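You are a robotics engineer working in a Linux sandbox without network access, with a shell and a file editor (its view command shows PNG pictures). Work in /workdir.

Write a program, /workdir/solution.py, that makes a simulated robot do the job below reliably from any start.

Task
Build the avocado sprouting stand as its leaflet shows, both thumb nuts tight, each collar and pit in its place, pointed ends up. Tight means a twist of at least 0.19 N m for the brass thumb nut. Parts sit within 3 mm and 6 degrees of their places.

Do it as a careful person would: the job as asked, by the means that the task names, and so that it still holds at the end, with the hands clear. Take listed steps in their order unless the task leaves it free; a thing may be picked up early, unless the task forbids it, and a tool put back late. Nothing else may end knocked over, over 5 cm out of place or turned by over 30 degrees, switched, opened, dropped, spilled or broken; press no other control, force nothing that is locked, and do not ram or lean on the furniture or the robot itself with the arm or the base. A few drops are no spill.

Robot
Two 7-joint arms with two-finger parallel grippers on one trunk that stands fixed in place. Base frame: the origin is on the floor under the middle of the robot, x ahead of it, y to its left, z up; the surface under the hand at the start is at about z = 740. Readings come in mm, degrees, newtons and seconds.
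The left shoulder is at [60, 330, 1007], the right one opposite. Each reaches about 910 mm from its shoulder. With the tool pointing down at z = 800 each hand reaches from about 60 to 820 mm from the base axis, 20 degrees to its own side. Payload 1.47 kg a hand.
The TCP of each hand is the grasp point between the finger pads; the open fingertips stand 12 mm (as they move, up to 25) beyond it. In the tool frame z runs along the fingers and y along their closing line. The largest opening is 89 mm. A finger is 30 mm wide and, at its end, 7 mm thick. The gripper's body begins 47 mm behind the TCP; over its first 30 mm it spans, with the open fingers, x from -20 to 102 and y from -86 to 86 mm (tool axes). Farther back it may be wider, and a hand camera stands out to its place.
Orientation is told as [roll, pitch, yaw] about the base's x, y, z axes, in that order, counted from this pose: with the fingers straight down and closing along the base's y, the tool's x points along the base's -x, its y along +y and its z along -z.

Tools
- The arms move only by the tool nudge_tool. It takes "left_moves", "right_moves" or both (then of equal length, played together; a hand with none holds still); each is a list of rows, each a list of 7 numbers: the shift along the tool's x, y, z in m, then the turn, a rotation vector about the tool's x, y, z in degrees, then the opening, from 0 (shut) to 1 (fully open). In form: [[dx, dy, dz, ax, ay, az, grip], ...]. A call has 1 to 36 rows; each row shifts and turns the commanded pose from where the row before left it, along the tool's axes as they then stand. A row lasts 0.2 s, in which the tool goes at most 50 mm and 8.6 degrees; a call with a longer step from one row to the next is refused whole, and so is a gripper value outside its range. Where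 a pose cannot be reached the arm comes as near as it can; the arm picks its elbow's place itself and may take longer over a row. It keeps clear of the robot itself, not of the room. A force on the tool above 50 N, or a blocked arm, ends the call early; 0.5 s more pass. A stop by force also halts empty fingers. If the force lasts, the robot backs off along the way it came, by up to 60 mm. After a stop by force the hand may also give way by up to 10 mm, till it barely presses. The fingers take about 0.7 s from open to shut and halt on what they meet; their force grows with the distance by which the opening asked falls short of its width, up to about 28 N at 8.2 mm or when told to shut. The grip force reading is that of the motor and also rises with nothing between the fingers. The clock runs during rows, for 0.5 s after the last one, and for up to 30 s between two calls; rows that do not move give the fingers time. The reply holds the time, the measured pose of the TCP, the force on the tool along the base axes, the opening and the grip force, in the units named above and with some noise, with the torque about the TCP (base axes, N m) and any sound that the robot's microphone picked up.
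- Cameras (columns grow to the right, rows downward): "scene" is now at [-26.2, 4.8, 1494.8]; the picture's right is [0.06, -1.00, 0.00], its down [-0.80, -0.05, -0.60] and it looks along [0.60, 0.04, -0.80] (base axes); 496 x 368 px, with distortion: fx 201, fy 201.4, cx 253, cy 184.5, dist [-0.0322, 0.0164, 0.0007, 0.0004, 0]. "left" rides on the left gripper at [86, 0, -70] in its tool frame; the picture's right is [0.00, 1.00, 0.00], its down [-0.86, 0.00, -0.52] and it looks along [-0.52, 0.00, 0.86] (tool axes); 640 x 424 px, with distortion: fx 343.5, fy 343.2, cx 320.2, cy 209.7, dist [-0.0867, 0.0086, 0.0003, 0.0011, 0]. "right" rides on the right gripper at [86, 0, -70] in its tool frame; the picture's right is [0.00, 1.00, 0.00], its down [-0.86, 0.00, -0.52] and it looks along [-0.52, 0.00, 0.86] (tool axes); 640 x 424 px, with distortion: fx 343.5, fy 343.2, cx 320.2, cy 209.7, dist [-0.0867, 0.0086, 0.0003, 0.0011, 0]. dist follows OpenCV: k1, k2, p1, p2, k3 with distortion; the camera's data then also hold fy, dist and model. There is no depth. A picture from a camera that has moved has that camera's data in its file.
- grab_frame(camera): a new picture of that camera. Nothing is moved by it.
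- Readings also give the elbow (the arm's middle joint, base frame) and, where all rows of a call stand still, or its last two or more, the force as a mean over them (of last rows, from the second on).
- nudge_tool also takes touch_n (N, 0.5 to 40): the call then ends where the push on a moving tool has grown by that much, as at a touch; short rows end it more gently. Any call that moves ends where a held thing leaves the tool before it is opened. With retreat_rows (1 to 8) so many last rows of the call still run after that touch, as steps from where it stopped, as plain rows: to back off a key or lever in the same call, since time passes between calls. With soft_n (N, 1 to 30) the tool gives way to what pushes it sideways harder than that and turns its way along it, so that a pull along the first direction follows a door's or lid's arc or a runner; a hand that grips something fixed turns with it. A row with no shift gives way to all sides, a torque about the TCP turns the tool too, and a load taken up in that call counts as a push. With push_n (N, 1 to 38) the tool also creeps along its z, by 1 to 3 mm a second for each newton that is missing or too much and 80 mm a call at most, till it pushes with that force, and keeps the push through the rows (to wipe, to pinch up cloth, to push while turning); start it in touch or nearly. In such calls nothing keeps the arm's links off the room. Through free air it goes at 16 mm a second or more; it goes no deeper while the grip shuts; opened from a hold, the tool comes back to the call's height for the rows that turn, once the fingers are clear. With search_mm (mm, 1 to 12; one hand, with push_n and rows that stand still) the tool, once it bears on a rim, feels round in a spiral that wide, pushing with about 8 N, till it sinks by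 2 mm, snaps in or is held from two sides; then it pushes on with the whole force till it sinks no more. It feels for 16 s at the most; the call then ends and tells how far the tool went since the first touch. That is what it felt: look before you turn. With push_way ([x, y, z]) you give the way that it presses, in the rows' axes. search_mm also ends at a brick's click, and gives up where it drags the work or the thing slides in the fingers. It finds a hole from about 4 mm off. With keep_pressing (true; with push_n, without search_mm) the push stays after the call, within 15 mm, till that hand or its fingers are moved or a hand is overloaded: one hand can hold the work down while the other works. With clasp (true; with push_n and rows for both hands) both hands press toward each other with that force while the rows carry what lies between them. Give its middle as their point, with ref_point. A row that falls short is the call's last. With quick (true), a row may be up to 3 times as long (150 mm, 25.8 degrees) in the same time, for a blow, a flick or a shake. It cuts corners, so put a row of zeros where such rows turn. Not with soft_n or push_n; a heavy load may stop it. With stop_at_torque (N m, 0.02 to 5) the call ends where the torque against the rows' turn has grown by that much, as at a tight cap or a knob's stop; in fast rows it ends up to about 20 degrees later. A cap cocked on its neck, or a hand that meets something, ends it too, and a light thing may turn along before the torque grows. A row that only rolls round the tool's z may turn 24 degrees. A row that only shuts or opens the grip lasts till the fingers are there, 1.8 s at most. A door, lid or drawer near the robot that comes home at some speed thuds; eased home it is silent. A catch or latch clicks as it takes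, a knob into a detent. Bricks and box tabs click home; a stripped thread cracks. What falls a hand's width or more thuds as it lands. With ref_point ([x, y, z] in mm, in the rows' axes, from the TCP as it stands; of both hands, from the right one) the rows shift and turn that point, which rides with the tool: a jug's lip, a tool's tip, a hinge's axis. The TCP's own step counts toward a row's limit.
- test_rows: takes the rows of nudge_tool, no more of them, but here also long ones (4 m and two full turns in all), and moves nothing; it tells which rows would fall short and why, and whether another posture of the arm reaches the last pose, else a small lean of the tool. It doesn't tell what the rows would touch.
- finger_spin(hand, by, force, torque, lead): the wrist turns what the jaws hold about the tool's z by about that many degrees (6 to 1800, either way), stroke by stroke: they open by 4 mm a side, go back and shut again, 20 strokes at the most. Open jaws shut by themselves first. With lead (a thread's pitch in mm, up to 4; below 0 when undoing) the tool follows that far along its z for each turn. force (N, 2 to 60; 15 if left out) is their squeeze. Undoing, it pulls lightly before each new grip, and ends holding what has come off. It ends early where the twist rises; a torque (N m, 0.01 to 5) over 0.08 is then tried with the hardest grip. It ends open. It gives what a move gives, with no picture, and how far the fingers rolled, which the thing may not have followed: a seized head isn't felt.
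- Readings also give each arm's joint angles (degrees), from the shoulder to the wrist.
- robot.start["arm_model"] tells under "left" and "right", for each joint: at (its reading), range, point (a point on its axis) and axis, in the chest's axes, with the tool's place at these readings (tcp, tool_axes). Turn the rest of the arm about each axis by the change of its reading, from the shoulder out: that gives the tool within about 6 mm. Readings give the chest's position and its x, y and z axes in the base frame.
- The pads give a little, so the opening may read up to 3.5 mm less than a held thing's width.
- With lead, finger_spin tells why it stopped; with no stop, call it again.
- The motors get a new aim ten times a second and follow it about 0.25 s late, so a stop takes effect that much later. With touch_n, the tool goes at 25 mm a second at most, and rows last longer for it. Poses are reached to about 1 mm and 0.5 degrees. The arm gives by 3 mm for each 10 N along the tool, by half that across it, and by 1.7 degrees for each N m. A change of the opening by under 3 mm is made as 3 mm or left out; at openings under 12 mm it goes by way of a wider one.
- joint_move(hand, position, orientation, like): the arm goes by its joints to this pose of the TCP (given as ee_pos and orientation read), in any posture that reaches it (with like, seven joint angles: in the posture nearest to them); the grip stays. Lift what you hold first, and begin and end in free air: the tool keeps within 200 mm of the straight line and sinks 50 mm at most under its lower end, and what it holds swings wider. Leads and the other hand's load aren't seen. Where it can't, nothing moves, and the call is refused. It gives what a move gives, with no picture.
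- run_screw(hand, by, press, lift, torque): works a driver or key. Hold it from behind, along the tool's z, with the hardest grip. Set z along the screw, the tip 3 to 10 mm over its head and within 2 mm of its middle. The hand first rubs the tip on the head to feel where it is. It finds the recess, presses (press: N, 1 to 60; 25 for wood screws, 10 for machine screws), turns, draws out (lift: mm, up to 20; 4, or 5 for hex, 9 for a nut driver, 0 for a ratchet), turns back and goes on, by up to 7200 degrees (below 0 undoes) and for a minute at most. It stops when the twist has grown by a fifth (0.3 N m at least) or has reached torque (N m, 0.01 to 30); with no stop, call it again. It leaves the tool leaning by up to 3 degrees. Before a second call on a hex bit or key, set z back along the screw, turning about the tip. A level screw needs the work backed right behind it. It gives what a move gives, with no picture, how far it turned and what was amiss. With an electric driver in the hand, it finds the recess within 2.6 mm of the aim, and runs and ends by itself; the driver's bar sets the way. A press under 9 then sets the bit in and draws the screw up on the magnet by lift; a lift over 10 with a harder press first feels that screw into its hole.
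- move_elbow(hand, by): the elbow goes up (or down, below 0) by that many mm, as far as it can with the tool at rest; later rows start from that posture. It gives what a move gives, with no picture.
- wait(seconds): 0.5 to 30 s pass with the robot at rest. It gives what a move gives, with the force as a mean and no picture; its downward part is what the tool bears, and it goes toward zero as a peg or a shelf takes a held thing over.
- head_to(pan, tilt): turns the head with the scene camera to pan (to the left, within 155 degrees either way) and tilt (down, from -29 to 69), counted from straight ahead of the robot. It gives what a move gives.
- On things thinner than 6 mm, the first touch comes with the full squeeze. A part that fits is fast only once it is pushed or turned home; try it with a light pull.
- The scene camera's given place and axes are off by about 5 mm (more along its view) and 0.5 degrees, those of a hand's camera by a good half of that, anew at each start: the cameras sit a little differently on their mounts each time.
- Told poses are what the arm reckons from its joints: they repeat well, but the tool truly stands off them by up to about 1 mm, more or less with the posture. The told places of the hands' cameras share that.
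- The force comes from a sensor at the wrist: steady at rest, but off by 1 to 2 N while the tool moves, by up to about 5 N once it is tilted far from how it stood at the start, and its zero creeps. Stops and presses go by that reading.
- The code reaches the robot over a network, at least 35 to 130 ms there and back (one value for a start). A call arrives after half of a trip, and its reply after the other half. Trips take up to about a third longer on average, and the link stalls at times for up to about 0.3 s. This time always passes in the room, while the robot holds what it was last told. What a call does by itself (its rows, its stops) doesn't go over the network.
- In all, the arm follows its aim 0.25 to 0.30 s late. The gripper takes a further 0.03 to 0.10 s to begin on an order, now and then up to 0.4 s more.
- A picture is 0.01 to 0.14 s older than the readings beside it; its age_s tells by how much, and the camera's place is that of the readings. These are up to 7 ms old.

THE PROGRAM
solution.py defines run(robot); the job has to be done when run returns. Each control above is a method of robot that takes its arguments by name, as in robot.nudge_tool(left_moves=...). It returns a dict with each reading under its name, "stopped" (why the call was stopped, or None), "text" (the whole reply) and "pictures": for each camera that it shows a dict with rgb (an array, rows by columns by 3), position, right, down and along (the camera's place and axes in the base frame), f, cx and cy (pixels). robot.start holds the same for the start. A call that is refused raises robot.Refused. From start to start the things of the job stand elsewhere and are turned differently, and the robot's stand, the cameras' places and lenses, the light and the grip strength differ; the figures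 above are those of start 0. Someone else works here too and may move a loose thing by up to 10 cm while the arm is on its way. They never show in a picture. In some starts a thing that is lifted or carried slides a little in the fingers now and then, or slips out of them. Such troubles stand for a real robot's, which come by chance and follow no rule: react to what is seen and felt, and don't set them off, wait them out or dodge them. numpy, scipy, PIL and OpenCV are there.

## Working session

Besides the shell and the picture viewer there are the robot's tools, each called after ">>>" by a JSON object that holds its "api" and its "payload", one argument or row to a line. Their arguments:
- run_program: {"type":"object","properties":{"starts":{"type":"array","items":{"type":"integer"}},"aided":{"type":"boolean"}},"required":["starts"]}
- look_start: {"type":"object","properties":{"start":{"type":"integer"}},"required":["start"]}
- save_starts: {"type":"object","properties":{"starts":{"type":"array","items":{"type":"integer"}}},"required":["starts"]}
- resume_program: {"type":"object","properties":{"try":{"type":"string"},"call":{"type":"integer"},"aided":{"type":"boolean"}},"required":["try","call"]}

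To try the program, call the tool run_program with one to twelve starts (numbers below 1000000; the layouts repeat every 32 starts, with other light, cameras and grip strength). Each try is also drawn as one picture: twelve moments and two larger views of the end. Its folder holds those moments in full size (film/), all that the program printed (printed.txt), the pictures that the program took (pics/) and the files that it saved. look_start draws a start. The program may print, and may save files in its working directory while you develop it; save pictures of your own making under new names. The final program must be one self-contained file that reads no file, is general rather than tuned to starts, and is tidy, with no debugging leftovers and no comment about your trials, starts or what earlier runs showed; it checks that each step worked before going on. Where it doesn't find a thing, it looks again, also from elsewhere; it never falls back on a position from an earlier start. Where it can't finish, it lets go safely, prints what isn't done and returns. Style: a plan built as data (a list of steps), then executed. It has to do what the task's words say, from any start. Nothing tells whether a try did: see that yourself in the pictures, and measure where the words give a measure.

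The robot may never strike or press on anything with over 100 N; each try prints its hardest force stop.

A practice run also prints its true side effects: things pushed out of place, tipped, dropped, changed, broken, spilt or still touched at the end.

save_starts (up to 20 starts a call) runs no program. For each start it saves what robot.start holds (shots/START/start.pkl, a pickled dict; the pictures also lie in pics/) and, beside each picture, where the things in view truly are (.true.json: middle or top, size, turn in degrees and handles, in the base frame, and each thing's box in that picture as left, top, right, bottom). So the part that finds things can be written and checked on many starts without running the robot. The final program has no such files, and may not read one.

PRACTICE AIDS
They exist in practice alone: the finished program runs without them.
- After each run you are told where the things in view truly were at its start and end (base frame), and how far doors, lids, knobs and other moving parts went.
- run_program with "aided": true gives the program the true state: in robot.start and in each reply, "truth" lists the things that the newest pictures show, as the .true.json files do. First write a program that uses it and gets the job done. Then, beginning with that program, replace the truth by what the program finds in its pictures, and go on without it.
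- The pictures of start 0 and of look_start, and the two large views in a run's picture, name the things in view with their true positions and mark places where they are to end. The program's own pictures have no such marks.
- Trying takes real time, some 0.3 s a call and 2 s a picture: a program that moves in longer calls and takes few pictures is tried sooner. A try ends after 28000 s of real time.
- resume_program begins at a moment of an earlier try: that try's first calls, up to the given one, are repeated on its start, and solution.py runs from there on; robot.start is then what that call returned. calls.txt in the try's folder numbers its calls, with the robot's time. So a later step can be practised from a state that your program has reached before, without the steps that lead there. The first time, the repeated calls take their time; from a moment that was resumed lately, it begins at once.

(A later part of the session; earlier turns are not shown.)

```bash
cd /workdir && wc -l src/* && cat dev/build.sh && cat dev/tail.py
```

```text
    12 src/00_head.py
    40 src/05_sizes.py
   119 src/10_geometry.py
   254 src/20_picture.py
    46 src/25_colour.py
   198 src/30_models.py
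    47 src/35_calibration.py
   258 src/40_finding.py
   173 src/50_hand.py
   236 src/60_scene.py
   339 src/70_planning.py
   205 src/75_looking.py
   323 src/80_building.py
    50 src/90_plan.py
  2300 total
#!/bin/bash
# build.sh [dev [extra python]]
cd /workdir; python - "$@" <<'P'
import glob,sys
parts=[open(f).read().strip('\n') for f in sorted(glob.glob('src/*.py'))]
s=parts[0]+'\n\n'+'\n\n\n'.join(parts[1:])+'\n'
if len(sys.argv)>1: s+=open('dev/tail.py').read()+'\n'+'\n'.join(sys.argv[2:])+'\n'
compile(s,'solution.py','exec'); open('solution.py','w').write(s); print(len(s.splitlines()),'lines')
P


# ======== development only
import pickle, time, traceback
_LOG=open('log.txt','w')
def log(*a): print(*a,file=_LOG,flush=True)
np.set_printoptions(precision=1,suppress=True,linewidth=200)
NAME={id(v):k for k,v in list(globals().items()) if isinstance(v,Kind)}; NAME.update({id(v):k for d in (COLLARS,PITS) for k,v in d.items()})
_N={'call':0,'pic':0,'B':None}
def six(T): return np.r_[T[:3,3],rotation_vector(T[:3,:3])]
_call=Link.call
def call(self,control,**a):
    r=_call(self,control,**a); _N['call']+=1
    h=a.get('hand') or ('left' if 'left_moves' in a else 'right')
    o={k:(np.round(v,2).tolist() if k=='push_way' else v) for k,v in a.items() if 'moves' not in k and k not in('hand','like','position','orientation')}
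    hand=[x for x in _N['B'].hands if x.name==h][0]
    log(f"  #{_N['call']} t{r['time_s']:.0f} {h[0]} {control[:6]} n{len(a.get(h+'_moves',[]))} {o or ''} p{hand.pose[:3,3]} a{tool_angles(hand.pose[:3,:3])} F{np.array(r[h+'_ft_force'])} w{r[h+'_gripper_width']}",('STOP '+str(r['stopped']).replace('the force on the tool changed by as much as was asked','touch').split('; the commanded')[0].replace('stopped in ','').replace(' (left hand)','').replace(' (right hand)','')) if r['stopped'] else '', 'q%s'%np.array(r[h+'_joint angles']).round().astype(int) if len(a.get(h+'_moves',[]))>7 else '')
    if control=='finger_spin' and not _N.get('fs'): _N['fs']=1; log(r['text'].replace('\n',' | '), [k for k in r if not k.startswith(('left','right'))])
    extra=[l for l in r['text'].split('\n') if not l.startswith(('left_','right_','time_s','chest','head'))and l.strip()]
    if extra and ('push_n' in a or control=='finger_spin' or any('sound' in l or 'hear' in l for l in extra)): log('      ',' | '.join(extra)[:500], 'M',r[h+'_moment'])
    return r
Link.call=call
_picture=Hand.picture
def picture(self):
    p=_picture(self); _N['call']+=1; _N['pic']+=1; p.n=_N['pic']
    pickle.dump(dict(rgb=p.rgb,told=p.told,told_tool=p.told_tool,focal=p.focal,centre=p.centre,distortion=p.distortion,mount=p.mount.copy(),opening=p.opening,hand=self.name,
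        truth=_N.get('truth'),call=_N['call'],held=(NAME[id(self.part.kind)],self.hold) if self.part else None,things=[(NAME[id(t.kind)],t.pose,t.goal) for t in _N['B'].scene.things]),open('p%03d.pkl'%p.n,'wb'))
    return p
Hand.picture=picture
_grab=None
def _wrap(cls,name,before=None,after=None):
    f=getattr(cls,name)
    def g(self,*a,**k):
        if before: before(self,*a,**k)
        r=f(self,*a,**k)
        if after: after(self,r,*a,**k)
        return r
    setattr(cls,name,g)
def _spy(s,r,*a):
    _N['B']=s; g=r.grab_frame
    def grab(**k):
        x=g(**k); _N['truth']=x.get('truth'); return x
    try: r.grab_frame=grab
    except Exception as e: log('nospy',e)
_wrap(Builder,'__init__',before=_spy)
_KIND={NAME[id(v)]:v for v in [*[v for v in list(globals().values()) if isinstance(v,Kind)],*COLLARS.values(),*PITS.values()]}
def _dump(b,st,tag='s'):
    i=list(PARTS.values()).index(st); _N['step']=i; log('STEP',i,list(PARTS)[i],'t%.1f'%b.link.reply['time_s'],'cpu %.0f'%time.process_time())
    th=[(NAME[id(t.kind)],{k:v for k,v in vars(t).items() if k not in('kind','bounded','boxes')}) for t in b.scene.things]
    pickle.dump(dict(t=b.link.reply['time_s'],things=th,table=b.scene.table,clutter=b.scene.clutter,hands=[dict(mount=h.mount,seats=h.seats,aim=h.aim,asked=h.asked) for h in b.hands]),open(tag+'%02d.pkl'%i,'wb'))
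def _load(b,blob):
    import base64
    d=pickle.loads(base64.b64decode(blob)); b.scene.table=d['table']; b.scene.clutter=d.get('clutter',b.scene.clutter); _N['on']=True
    for n,v in d['things']:
        t=b.scene.add(_KIND[n],v['pose']); vars(t).update(v)
        if t.goal is not None: t.goal=[p.goal for p in PARTS.values() if p.kind is t.kind and np.allclose(p.goal,t.goal)][0]
        if n=='BASE': b.scene.base=t
    for h,v in zip(b.hands,d['hands']): vars(h).update(v)
_wrap(Builder,'build_in',before=_dump)
_wrap(Scene,'take_stock',before=lambda s,*a,**k:_N.update(on=False),after=lambda s,r,*a,**k:(_N.update(on=True),log('STOCK',[(NAME[id(t.kind)],*t.pose[:3,3].round().astype(int).tolist()) for t in s.things if t.goal is None],[h.mount for h in _N['B'].hands])))
_wrap(Builder,'lower',before=lambda s,h,t,*d,**k:(_N.update(pk=0),log('    home',(t@inverse(h.hold))[:3,3])),after=lambda s,r,h,t,*d,**k:log('LOWER',NAME[id(h.part.kind)],r,'pecks',_N['pk'],(h.pose@h.hold-t)[:3,3],'tilt %.1f'%angle_between((h.pose@h.hold)[:3,2],t[:3,2])))
_np=next_peck
def next_peck(m): _N['pk']+=1; return _np(m)
def _tt(p):
    th=_N.get('truth'); th=th['things'] if isinstance(th,dict) else th or []
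    c=moved(p.pose,(0,0,p.kind.middle)); key={'STAKE':'stake','NUT':'nut','VASE':'glass','POST':'post','RAIL':'vase rail'}.get(NAME[id(p.kind)],NAME[id(p.kind)])
    t=sorted([t for t in th if key in t['name']],key=lambda t:np.linalg.norm(c-t['centre']))
    return 'TRUE t%s %s'%(t[0]['tilt'],t[0]['centre']) if t else ''
_wrap(Builder,'poise',after=lambda s,r,h,t:log('POISE',r,(h.pose@h.hold@frame((0,0,17))-t@frame((0,0,17)))[:3,3].round(2).tolist(),'lean',np.degrees((h.pose@h.hold)[:2,2]),'seat',t[:3,3],'nominal',(t-s.scene.base.pose@list(PARTS.values())[_N['step']].goal)[:2,3]))
_wrap(Builder,'sits_right',after=lambda s,r,p,P,l:log('SITS',NAME[id(p.kind)],bool(r),len(P),(p.pose-s.scene.base.pose@p.goal)[:3,3],'tilt %.1f'%tilt(p.pose),np.degrees(p.pose[:2,2]),_tt(p)))
_wrap(Builder,'examine',after=lambda s,r,p:log('EXAMINED',NAME[id(p.kind)],r,p.pose[:3,3],p.pose[:3,2],_tt(p)))
def _lf(tag):
    def f(v,r,kind,pose,*a,**k):
        if _N.get('on') and len(v.pictures)<=3:
            c=(0,0,kind.low); log(f"    {tag} {NAME[id(kind)]} p{[p.n for p in v.pictures]} ag{r[1]:.2f} at{r[0][:3,3]} d{moved(r[0],c)-moved(pose,c)} r{rotation_vector(r[0][:3,:3]@pose[:3,:3].T)}")
    return f
_wrap(Views,'study',after=_lf('study')); _wrap(Views,'measure',after=lambda v,r,k,*a:_lf('meas')(v,r,k,*a) if k in(BASE,STAND) else None)
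_wrap(Builder,"measure_hold",after=lambda s,r,h,p,*a:log(f"    hold p{p.n} {a} ag{r[1]:.2f}",as_six(inverse(h.pad())@r[0]@inverse(h.hold)@h.pad())))
_st=Builder.sight_tip
def _sight(s,h,p,*a):
    a0=(p.tool@h.hold)[:3,3]; _st(s,h,p,*a); log(f'    tip p{p.n}',(p.tool@h.hold)[:3,3]-a0,'from hole',((p.tool@h.hold)[:3,3]-moved(s.scene.base.pose,(*STAKE_SPOT,RAIL_TOP))))
Builder.sight_tip=_sight
_lm=(lambda s,m,*a:log('  NO MOVE') if not m else log(f"  MOVE {NAME[id(m.part.kind)]} {m.part.pose[:3,3]} {m.hand.name} final={m.final} to {m.goal[:3,3]} cost {m.cost:.0f}",*[f'{tool_angles(x.tool[:3,:3]).round()} c{x.cost:.0f}' for x in (m.pick,m.place)]))
_wrap(Planner,'next_move',after=_lm); _wrap(Planner,'room_making',after=_lm)
_wrap(Builder,'make_room',before=lambda b:_dump(b,b.scene.places[0],'r'))
import sys
_wrap(Builder,'recover',before=lambda b:log(traceback.format_exc()) if sys.exc_info()[0] not in (None,Trouble) else None)
_init=Trouble.__init__
def _ti(self,*a): log('TROUBLE',*a); _init(self,*a)
Trouble.__init__=_ti
PLAN[:]=[(n,(lambda b,*x,f=a.__name__:getattr(b,f)(*x)),x) for n,a,x in PLAN]
_run=run
def run(robot):
    try: _run(robot); log('END t%.0f cpu %.0f pics %d'%(_N['B'].link.reply['time_s'],time.process_time(),_N['pic']))
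    except Exception:
        log(traceback.format_exc()); print(traceback.format_exc()[-90:])
    try:
        r=robot.grab_frame(camera='scene'); th=r.get('truth')
        if th:
            th=th['things'] if isinstance(th,dict) else th
            pickle.dump(th,open('truth_end.pkl','wb'))
    except Exception as e: log('notruth',e)
```

```bash
cd /workdir && dev/build.sh dev && wc -c src/* && cat src/00* src/05* src/80* src/90*
```

```text
2429 lines
   270 src/00_head.py
  1114 src/05_sizes.py
  3353 src/10_geometry.py
 12932 src/20_picture.py
  3151 src/25_colour.py
 11374 src/30_models.py
  2531 src/35_calibration.py
 15387 src/40_finding.py
  7838 src/50_hand.py
 11512 src/60_scene.py
 19086 src/70_planning.py
 10729 src/75_looking.py
 15877 src/80_building.py
  2328 src/90_plan.py
117482 total
"""Build the avocado sprouting stand as its leaflet shows."""

import contextlib
import functools
import itertools
import math

import cv2
import numpy as np
from scipy import ndimage
from scipy.optimize import least_squares
from scipy.spatial.transform import Rotation
# ---------------------------------------------------------------- sizes (mm)
# Each part's frame stands at the middle of its foot, with z along its height.

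TABLE = 740.0
BASE_HEIGHT = 22.0
POST_X = 130.0
VASE_X = 78.0
STAKE_SPOT = (39.0, 21.0)
TENON = 15.0
POST_SHOULDER = 73.0
POST_HEIGHT = 92.0
RAIL_THICKNESS = 9.0
RAIL_Z = BASE_HEIGHT - TENON + POST_SHOULDER
RAIL_TOP = RAIL_Z + RAIL_THICKNESS
VASE_Z = 16.0
VASE_HEIGHT = 100.0
BORE = 23.75
SPIGOT = 8.0
COLLAR_HEIGHT = 18.0
COLLAR_Z = VASE_Z + VASE_HEIGHT - SPIGOT
PIT_Z = COLLAR_Z + 4.5
PIT_BELLY = 17.0
PIT_PROFILE = ((-0.4, 3), (0.7, 6.6), (2.9, 10.5), (6, 13.8), (10, 16.3), (14, 17.4), (17, 17.6), (21, 17.2), (26, 15.7),
               (31, 13.1), (36, 9.4), (40, 5.3), (42.7, 1.5))
STAKE_Z = 6.0
STAKE_LENGTH = 200.0
NUT_TORQUE = 0.25
THREAD = 6.0
PIT_DROP = 0.8
RIM_ROOM = 1.2
TURNING_ROOM = 10.0
SHOVE = 40.0
HOLDER_FLOOR = 5.0
RACK_SEATS = {"bare": (-10.0, 0.0, 48.0), "sprouted": (50.0, 0.0, 48.0), "stake": (86.0, 0.0, 12.0)}

FULL_OPENING = 88.8
ARM_SPAN = 648.9
WRIST_BACK = 246.8
WRIST_ASIDE = 76.0
CAMERA_SEAT = np.array([86.0, 0.0, -70.0])
# ---------------------------------------------------------------- handling


def next_peck(misses):
    """Where a hole most likely is that was expected at the origin and was not hit at these spots."""
    spots = np.dstack(np.meshgrid(*[np.arange(-5, 5.1, 0.25)] * 2))
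    chance = (1 + np.sum(spots ** 2, 2) / 3) ** -2.5
    for miss in misses:
        chance *= 1 - 0.85 * np.exp(-(np.linalg.norm(spots - miss, axis=2) / 0.85) ** 4)
    return spots.reshape(-1, 2)[ndimage.gaussian_filter(chance, 2.5).argmax()]


class Builder(Lookout):
    """Carries out the steps with both hands."""

    # ---- taking up

    def grasp(self, move):
        """Look at a thing from close by and close the fingers on it."""
        hand, part, stance, grip = move.hand, move.part, move.pick, move.grip
        hand.asked = stance.opening
        self.go(hand, hand.within_reach(shifted(stance.tool, 55 * stance.way), 3))
        shift = self.look_at(hand, part)
        if shift is None:
            raise self.lose(part, "the part is not where it was seen")
        if shift > 8:
            raise Trouble("the part has shifted")
        in_collar = part.kind.layer == "pit" and part.pose[2, 3] > TABLE + COLLAR_Z
        tool = shifted(part.pose @ flat(0, 0, 0, stance.turn) @ grip.tool, RIM_ROOM * in_collar * UP)
        hand.way_out = stance.way
        hand.move(shifted(tool, 40 * stance.way))
        if hand.move(tool, touch_n=6) and hand.pose[2, 3] > tool[2, 3] + 2 or np.linalg.norm((hand.pose - tool)[:3, 3]) > 5:
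            raise self.lose(part, "the hand met something on the way down")
        if (self.look_at(hand, part) or 0) > 4:
            raise Trouble("the part has shifted")
        before = hand.pose
        hand.set_opening(part.kind.width - 10)
        if not -5 < hand.opening - part.kind.width < 3 or gap(hand.pose, before) > 3:
            hand.set_opening(stance.opening)
            raise self.lose(part, "the fingers did not close on the part")

    def take(self, move):
        """Grip a part and see how it lies between the pads."""
        hand, part, stance, grip = move.hand, move.part, move.pick, move.grip
        self.grasp(move)
        pad = hand.pad()
        slip = inverse(pad) @ inverse(hand.pose) @ part.pose @ flat(0, 0, 0, stance.turn) @ grip.tool @ pad
        free = float(part.kind.layer == "pit")
        hand.part, hand.way_out = part, None
        hand.hold = pad @ offset(as_six(slip) * (1, 0, 1, free, 1, free)) @ inverse(pad) @ inverse(grip.tool)
        picture = hand.picture()
        level, agreement = self.measure_hold(hand, picture, 1.5, 0.05, 0.05)
        anyhow, better = self.measure_hold(hand, picture, 4, 5, 6)
        hand.hold = anyhow if better > agreement + 0.25 else hand.hold if picture.flat else level
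        hand.first_sight = self.measure_hold(hand, picture, 0.05, 5, 3)[0]
        part.pose = hand.pose @ hand.hold
        hand.origin = part.pose, stance

    def measure_hold(self, hand, picture, level, down, pitch):
        """Fit the held part to a picture of the hand's own camera, given how far it may have gone between the pads."""
        pad = hand.pad()
        egg = 10.0 if hand.part.kind is PITS["leafy"] else 1.0
        pitch = 0.05 if hand.part.kind is NUT else pitch
        fit = Fit([picture], hand.part.kind.all_edges, lambda x: picture.tool @ pad @ offset(x) @ inverse(pad) @ hand.hold,
                  (level, 0.2, down, 0.15 * egg, pitch, 0.15 * egg)).pin_down(30)
        fit.x *= np.array((1, 0, 1, egg > 1, 1, egg > 1)) * (fit.agreement > 0.25)
        return inverse(picture.tool) @ fit.pose, fit.agreement

    def watch_hold(self, hand, picture):
        """Notice whether the held part has slid in the fingers, by how its picture has changed since it was gripped."""
        cloud = hand.part.kind.cloud
        sunk, agreement = self.measure_hold(hand, picture, 0.05, 5, 3)
        anyhow, better = self.measure_hold(hand, picture, 4, 5, 6)
        if better > agreement + 0.2:
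            hand.hold = hand.first_sight = anyhow
        elif min(np.linalg.norm(moved(sunk, cloud) - moved(hold, cloud), axis=1).mean() for hold in (hand.first_sight, hand.hold)) > 1.2:
            hand.hold, hand.first_sight = sunk @ inverse(hand.first_sight) @ hand.hold, sunk

    def sight_tip(self, hand, picture, height=None):
        """Swing the held stake about the pads till its tip lies where it shows against the rail, at its height or a known one."""
        pose, pad = picture.tool @ hand.hold, (picture.tool @ hand.pad())[:3, 3]
        ahead = unit((picture.eye - pose[:3, 3]) * (1, 1, 0))
        along, across = np.arange(-30, 24, 0.25), np.arange(-6, 6.1, 0.25)
        pixels = picture.pixels(pose[:3, 3] + along[:, None, None] * ahead + across[:, None] * np.cross(ahead, UP))
        straw = picture.sample(picture.layer("straw"), pixels, -1.0)
        line = straw[:, len(across) // 2]
        end = int(np.argmax(line < 0.13))
        if end > 24 and straw[end - 24:end + 8].min() > -0.5:
            middle = round(np.average(np.arange(len(across)), weights=np.maximum(straw[end - 20] - 0.12, 0)))
            tip = picture.on_level(pixels[end - 8, middle], pose[2, 3] if height is None else height)
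            top = moved(pose, (0, 0, (pad - pose[:3, 3]) @ pose[:3, 2]))
            hand.hold = inverse(picture.tool) @ frame(tip, swing(pose[:3, 2], top - tip) @ pose[:3, :3])

    # ---- setting down

    def hover(self, hand, pose, aside=0.0):
        """Carry the held part over a pose and see how it is held by now. Gives the picture."""
        rise = max(self.planner.rise(hand.part, pose), 20)
        self.go(hand, shifted(pose @ inverse(hand.hold), (-aside, 0, rise)))
        picture = hand.picture()
        if hand.part.kind is not STAKE:
            self.watch_hold(hand, picture)
        return picture

    def lower(self, hand, seat, depth, push, slack=2.5):
        """Lower the held part to its seat and peck about on each rim that it meets. Gives whether it got there."""
        aim, height, misses, pivot = seat, depth, [], None
        for _ in range(16):
            tool = aim @ inverse(hand.hold)
            above = shifted(tool, (height + 4) * UP)
            corner = shifted(hand.aim, (above[2, 3] - hand.aim[2, 3]) * UP) if misses else shifted(above, (hand.aim[2, 3] - above[2, 3]) * UP)
            self.check_grip(hand, hand.play(hand.line(hand.aim, corner, 20.0) + hand.line(corner, above, 20.0)))
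            self.check_grip(hand, hand.move(shifted(tool, -6 * UP), 2.0, touch_n=push))
            part = hand.pose @ hand.hold
            before, height = height, part[2, 3] - seat[2, 3]
            if height < slack:
                return True
            if height < before - 12 and hand.part.kind in (VASE, STAKE):
                misses, pivot = [], moved(part, (0, 0, depth - height - RAIL_THICKNESS / 2))
            if hand.part.kind is STAKE and -2.5 < part[2, 3] - TABLE - RAIL_TOP < 12:
                self.sight_tip(hand, hand.picture(), TABLE + RAIL_TOP)
                part, height = hand.pose @ hand.hold, depth
            misses.append(part[:2, 3] - seat[:2, 3])
            aim = shifted(seat, (*next_peck(misses), 0))
            if pivot is not None:
                aim[:3, :3] = swing(seat[:3, 2], pivot - aim[:3, 3] - height * UP) @ seat[:3, :3]
        return False

    def poise(self, hand, seat):
        """Bring the held pit just over its seat, so exactly that it will not roll as it drops in. Gives whether it got there."""
        tool = shifted(seat, PIT_DROP * UP) @ inverse(hand.hold)
        hand.move(shifted(tool, (hand.aim[2, 3] - tool[2, 3]) * UP))
        touched = hand.move(shifted(tool, 5 * UP), 4.0, touch_n=4)
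        self.check_grip(hand, touched)
        for attempt in range(0 if touched else 12):
            self.check_grip(hand, hand.play([shifted(tool, 5 * UP), shifted(tool, 2 * UP), tool]))
            if gap(hand.pose @ hand.hold @ frame((0, 0, PIT_BELLY)), seat) < 0.22 + 0.035 * attempt:
                return True
        return False

    def let_go(self, hand, stance):
        part, hand.part = hand.part, None
        part.pose = hand.pose @ hand.hold
        hand.set_opening(stance.opening)
        hand.way_out = stance.way
        self.withdraw(hand)

    def withdraw(self, hand):
        if hand.way_out is not None:
            hand.move(hand.within_reach(shifted(hand.aim, 55 * hand.way_out), 3), 20.0)
            hand.way_out = None

    def set_down(self, hand, pose, stance):
        """Put the held part on the table, or back where it came from."""
        part = hand.part
        self.hover(hand, pose)
        depth = self.planner.rise(part, pose) + TURNING_ROOM
        self.lower(hand, shifted(pose, -TURNING_ROOM * UP), depth, 3, slack=TURNING_ROOM + 8)
        self.let_go(hand, stance)
        part.pose = frame((*part.pose[:2, 3], pose[2, 3]), pose[:3, :3])
        part.doubtful = max(tilt(pose), tilt(hand.origin[0])) > 2 or not part.kind.stands

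    def tighten(self, hand):
        """Run the held nut down its stud till the twist rises, and let go of it."""
        wrist, nut, tight = hand.joints[6], hand.part, False
        nut.pose, hand.part, hand.way_out, hand.asked = hand.pose @ hand.hold, None, UP, 50
        for _ in range(5):
            stopped = self.link.call("finger_spin", hand=hand.name, by=1800, force=25, torque=NUT_TORQUE, lead=1.0)["stopped"]
            if stopped:
                tight = "twist" in stopped
                break
        hand.aim = hand.pose
        hand.set_opening(50)
        self.withdraw(hand)
        back = (hand.joints[6] - wrist) * hand.side
        hand.play([hand.aim @ flat(0, 0, 0, back * share) for share in (0.25, 0.5, 0.75, 1)])
        if not tight:
            nut.doubtful = self.scene.base.doubtful = True
            raise Trouble("the nut does not get tight")

    def bring_in(self, move, place):
        """Bring the held part into its place."""
        hand = move.hand

        def seat():
            return self.scene.base.pose @ place.goal @ flat(0, 0, place.thread, move.place.turn)

        for _ in range(3):
            self.pull_out(hand)
            picture = self.hover(hand, seat(), 75.0 * (place.kind is RAIL))
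            if not self.measure_stand([picture]) and not self.stand_just_found:
                self.scene.base.doubtful = True
                raise Trouble("the stand is not where it was")
            if place.kind is STAKE:
                self.sight_tip(hand, picture)
            if place.kind.layer == "pit":
                if self.poise(hand, self.measure_collar(place.goal, [picture]) @ flat(0, 0, 0, move.place.turn)):
                    return
            elif self.lower(hand, seat(), place.depth, place.push, place.slack):
                return
        raise Trouble("the part does not go into its place")

    def put_in(self, move, place):
        """Put a part in its place, let go of it and see that it sits right. A nut may be on its stud already."""
        hand, part = move.hand, move.part
        self.take(move)
        seat = self.scene.base.pose @ place.goal
        if not (place.thread and gap(part.pose, seat) < 3 and part.pose[2, 3] < seat[2, 3] + place.thread + 1):
            self.bring_in(move, place)
        if place.thread:
            self.tighten(hand)
        else:
            self.let_go(hand, move.place)
        part.goal, self.stand_just_found = place.goal, False
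        self.confirm(part, place.lean, hand)

    def slide(self, move):
        """Grip a board and slide it over the table. What lay against it may roll."""
        hand, board = move.hand, move.part
        step, lying = (move.goal - board.pose)[:3, 3], self.scene.neighbours([board.pose @ frame((x, 0, 0)) for x in (-90, 0, 90)], board)
        self.grasp(move)
        start = hand.pose
        hand.move(shifted(hand.aim, step), 4.0, touch_n=15)
        self.scene.carry(board, shifted(board.pose, (hand.pose - start)[:3, 3] * (1, 1, 0)))
        for part in lying:
            part.doubtful |= tilt(part.pose) > 45
        hand.set_opening(move.place.opening)
        hand.way_out = move.place.way
        self.withdraw(hand)
        if self.look_at(hand, board) is None:
            raise self.lose(board, "the board is not where it was slid to")

    def put_aside(self, move):
        """Carry out a move that does not end in a place of the stand."""
        if not move.part.movable:
            return self.slide(move)
        self.take(move)
        self.pull_out(move.hand)
        self.set_down(move.hand, move.goal @ flat(0, 0, 0, move.place.turn), move.place)

    def pull_out(self, hand):
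        """Lift the held part till it is free; a tall one that leans in a hole comes out along its axis."""
        pose = hand.pose @ hand.hold
        way = pose[:3, 2] if tilt(pose) < 30 and hand.part.kind.height > 60 else UP
        self.check_grip(hand, hand.move(shifted(hand.aim, self.planner.rise(hand.part, pose) * way), 12.0))

    def recover(self):
        """Get the hands free; a part that one of them still holds goes back to where it came from."""
        for hand in self.hands:
            if hand.part:
                with contextlib.suppress(Trouble):
                    self.pull_out(hand)
                    self.set_down(hand, *hand.origin)
            if hand.part:
                hand.move(shifted(hand.aim, (TABLE - moved(hand.pose @ hand.hold, hand.part.kind.cloud)[:, 2].min() - 5) * UP), touch_n=3)
                hand.part.doubtful = True
                self.let_go(hand, hand.origin[1])
            self.withdraw(hand)

    # ---- whole steps

    def persist(self, attempt):
        """Repeat an attempt till it tells that the step is done; after each trouble the hands are freed first."""
        troubles = []
        for _ in range(20):
            try:
                if self.scene.base.doubtful:
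                    self.find_stand()
                if attempt():
                    return
            except MISHAPS as trouble:
                troubles.append(str(trouble))
                self.recover()
                if len(troubles) > 9 or troubles.count(troubles[-1]) > 5:
                    break
        raise Trouble(troubles[-1] if troubles else "the part is never free to be put in")

    def make_room(self):
        """Put aside the parts that the growing stand would hem in."""

        def attempt():
            self.look_for(self.scene.places[0].kind)
            move = self.planner.room_making(self.scene.places)
            if move:
                self.put_aside(move)
            return not move

        self.persist(attempt)

    def build_in(self, place):
        """Get a part of the right kind into a place, in as many moves as that takes."""

        def attempt():
            if self.scene.occupant(place):
                self.confirm(self.scene.occupant(place), place.lean)
                return True
            self.look_for(place.kind)
            parts = self.scene.loose(place.kind)
            move = self.planner.next_move(parts, self.scene.base.pose @ place.goal, place.kind is NUT)
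            if not move:
                for part in parts:
                    part.doubtful = True
                raise Trouble("no hand can get at the part")
            if move.final:
                self.put_in(move, place)
            else:
                self.put_aside(move)
            return move.final

        self.persist(attempt)

    def check_all(self, places):
        """Look at these places once more and put back in what has come out of its place."""
        for place in places:
            try:
                self.confirm(self.scene.occupant(place), 5.5)
            except Trouble:
                self.build_in(place)

    def clear_off(self):
        self.recover()
        for hand in self.hands:
            self.park(hand)
# ---------------------------------------------------------------- the plan


class Place:
    """Where a part belongs, in the base's frame.

    depth: how far it goes down from where it can first meet a rim. push: the force that ends its way down.
    slack: how near to its seat it has to get. thread: how much further it is screwed. lean: how aslant it may look there.
    """

    def __init__(self, kind, spot, depth=0.0, push=0.0, slack=2.5, thread=0.0, lean=5.5):
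        self.kind, self.goal, self.depth, self.push = kind, frame(spot), depth, push
        self.slack, self.thread, self.lean = slack, thread, lean


ENDS = {"NEW": -POST_X, "IN LEAF": POST_X}
LABELS = {"NEW": -VASE_X, "SPROUTED": 0.0, "IN LEAF": VASE_X}
PIT_PLACES = {f"the {name} pit": Place(kind, (x, 0, PIT_Z), lean=4.3) for (name, kind), x in zip(PITS.items(), LABELS.values())}
PARTS = {
    **{f"the post at the {end} end": Place(POST, (x, 0, BASE_HEIGHT - TENON), TENON, 10) for end, x in ENDS.items()},
    "the rail": Place(RAIL, (0, 0, RAIL_Z), POST_HEIGHT - POST_SHOULDER, 3),
    **{f"the thumb nut at the {end} end": Place(NUT, (x, 0, RAIL_TOP), 5, 4, thread=THREAD, lean=12) for end, x in ENDS.items()},
    **{f"the vase at {label}": Place(VASE, (x, 0, VASE_Z), RAIL_TOP - VASE_Z, 5) for label, x in LABELS.items()},
    **{f"the {name} collar": Place(kind, (x, 0, COLLAR_Z), SPIGOT + 2, 5) for (name, kind), x in zip(COLLARS.items(), LABELS.values())},
    **PIT_PLACES,
    "the stake": Place(STAKE, (*STAKE_SPOT, STAKE_Z), RAIL_TOP - STAKE_Z, 3, slack=4),
}

PLAN = [
    ("finding the base and the parts", Builder.survey, ()),
    ("making room around the base", Builder.make_room, ()),
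    *[(name, Builder.build_in, (place,)) for name, place in PARTS.items()],
    ("the last check", Builder.check_all, (list(PIT_PLACES.values()),)),
]


def run(robot):
    builder = Builder(robot, list(PARTS.values()))
    pending = list(PLAN)
    try:
        while pending:
            _, action, arguments = pending[0]
            action(builder, *arguments)
            pending.pop(0)
        print("The stand is built.")
    except MISHAPS as trouble:
        print(f"Stopped because {trouble}. Not done: {', '.join(name for name, _, _ in pending)}.")
    finally:
        with contextlib.suppress(*MISHAPS):
            builder.clear_off()
```

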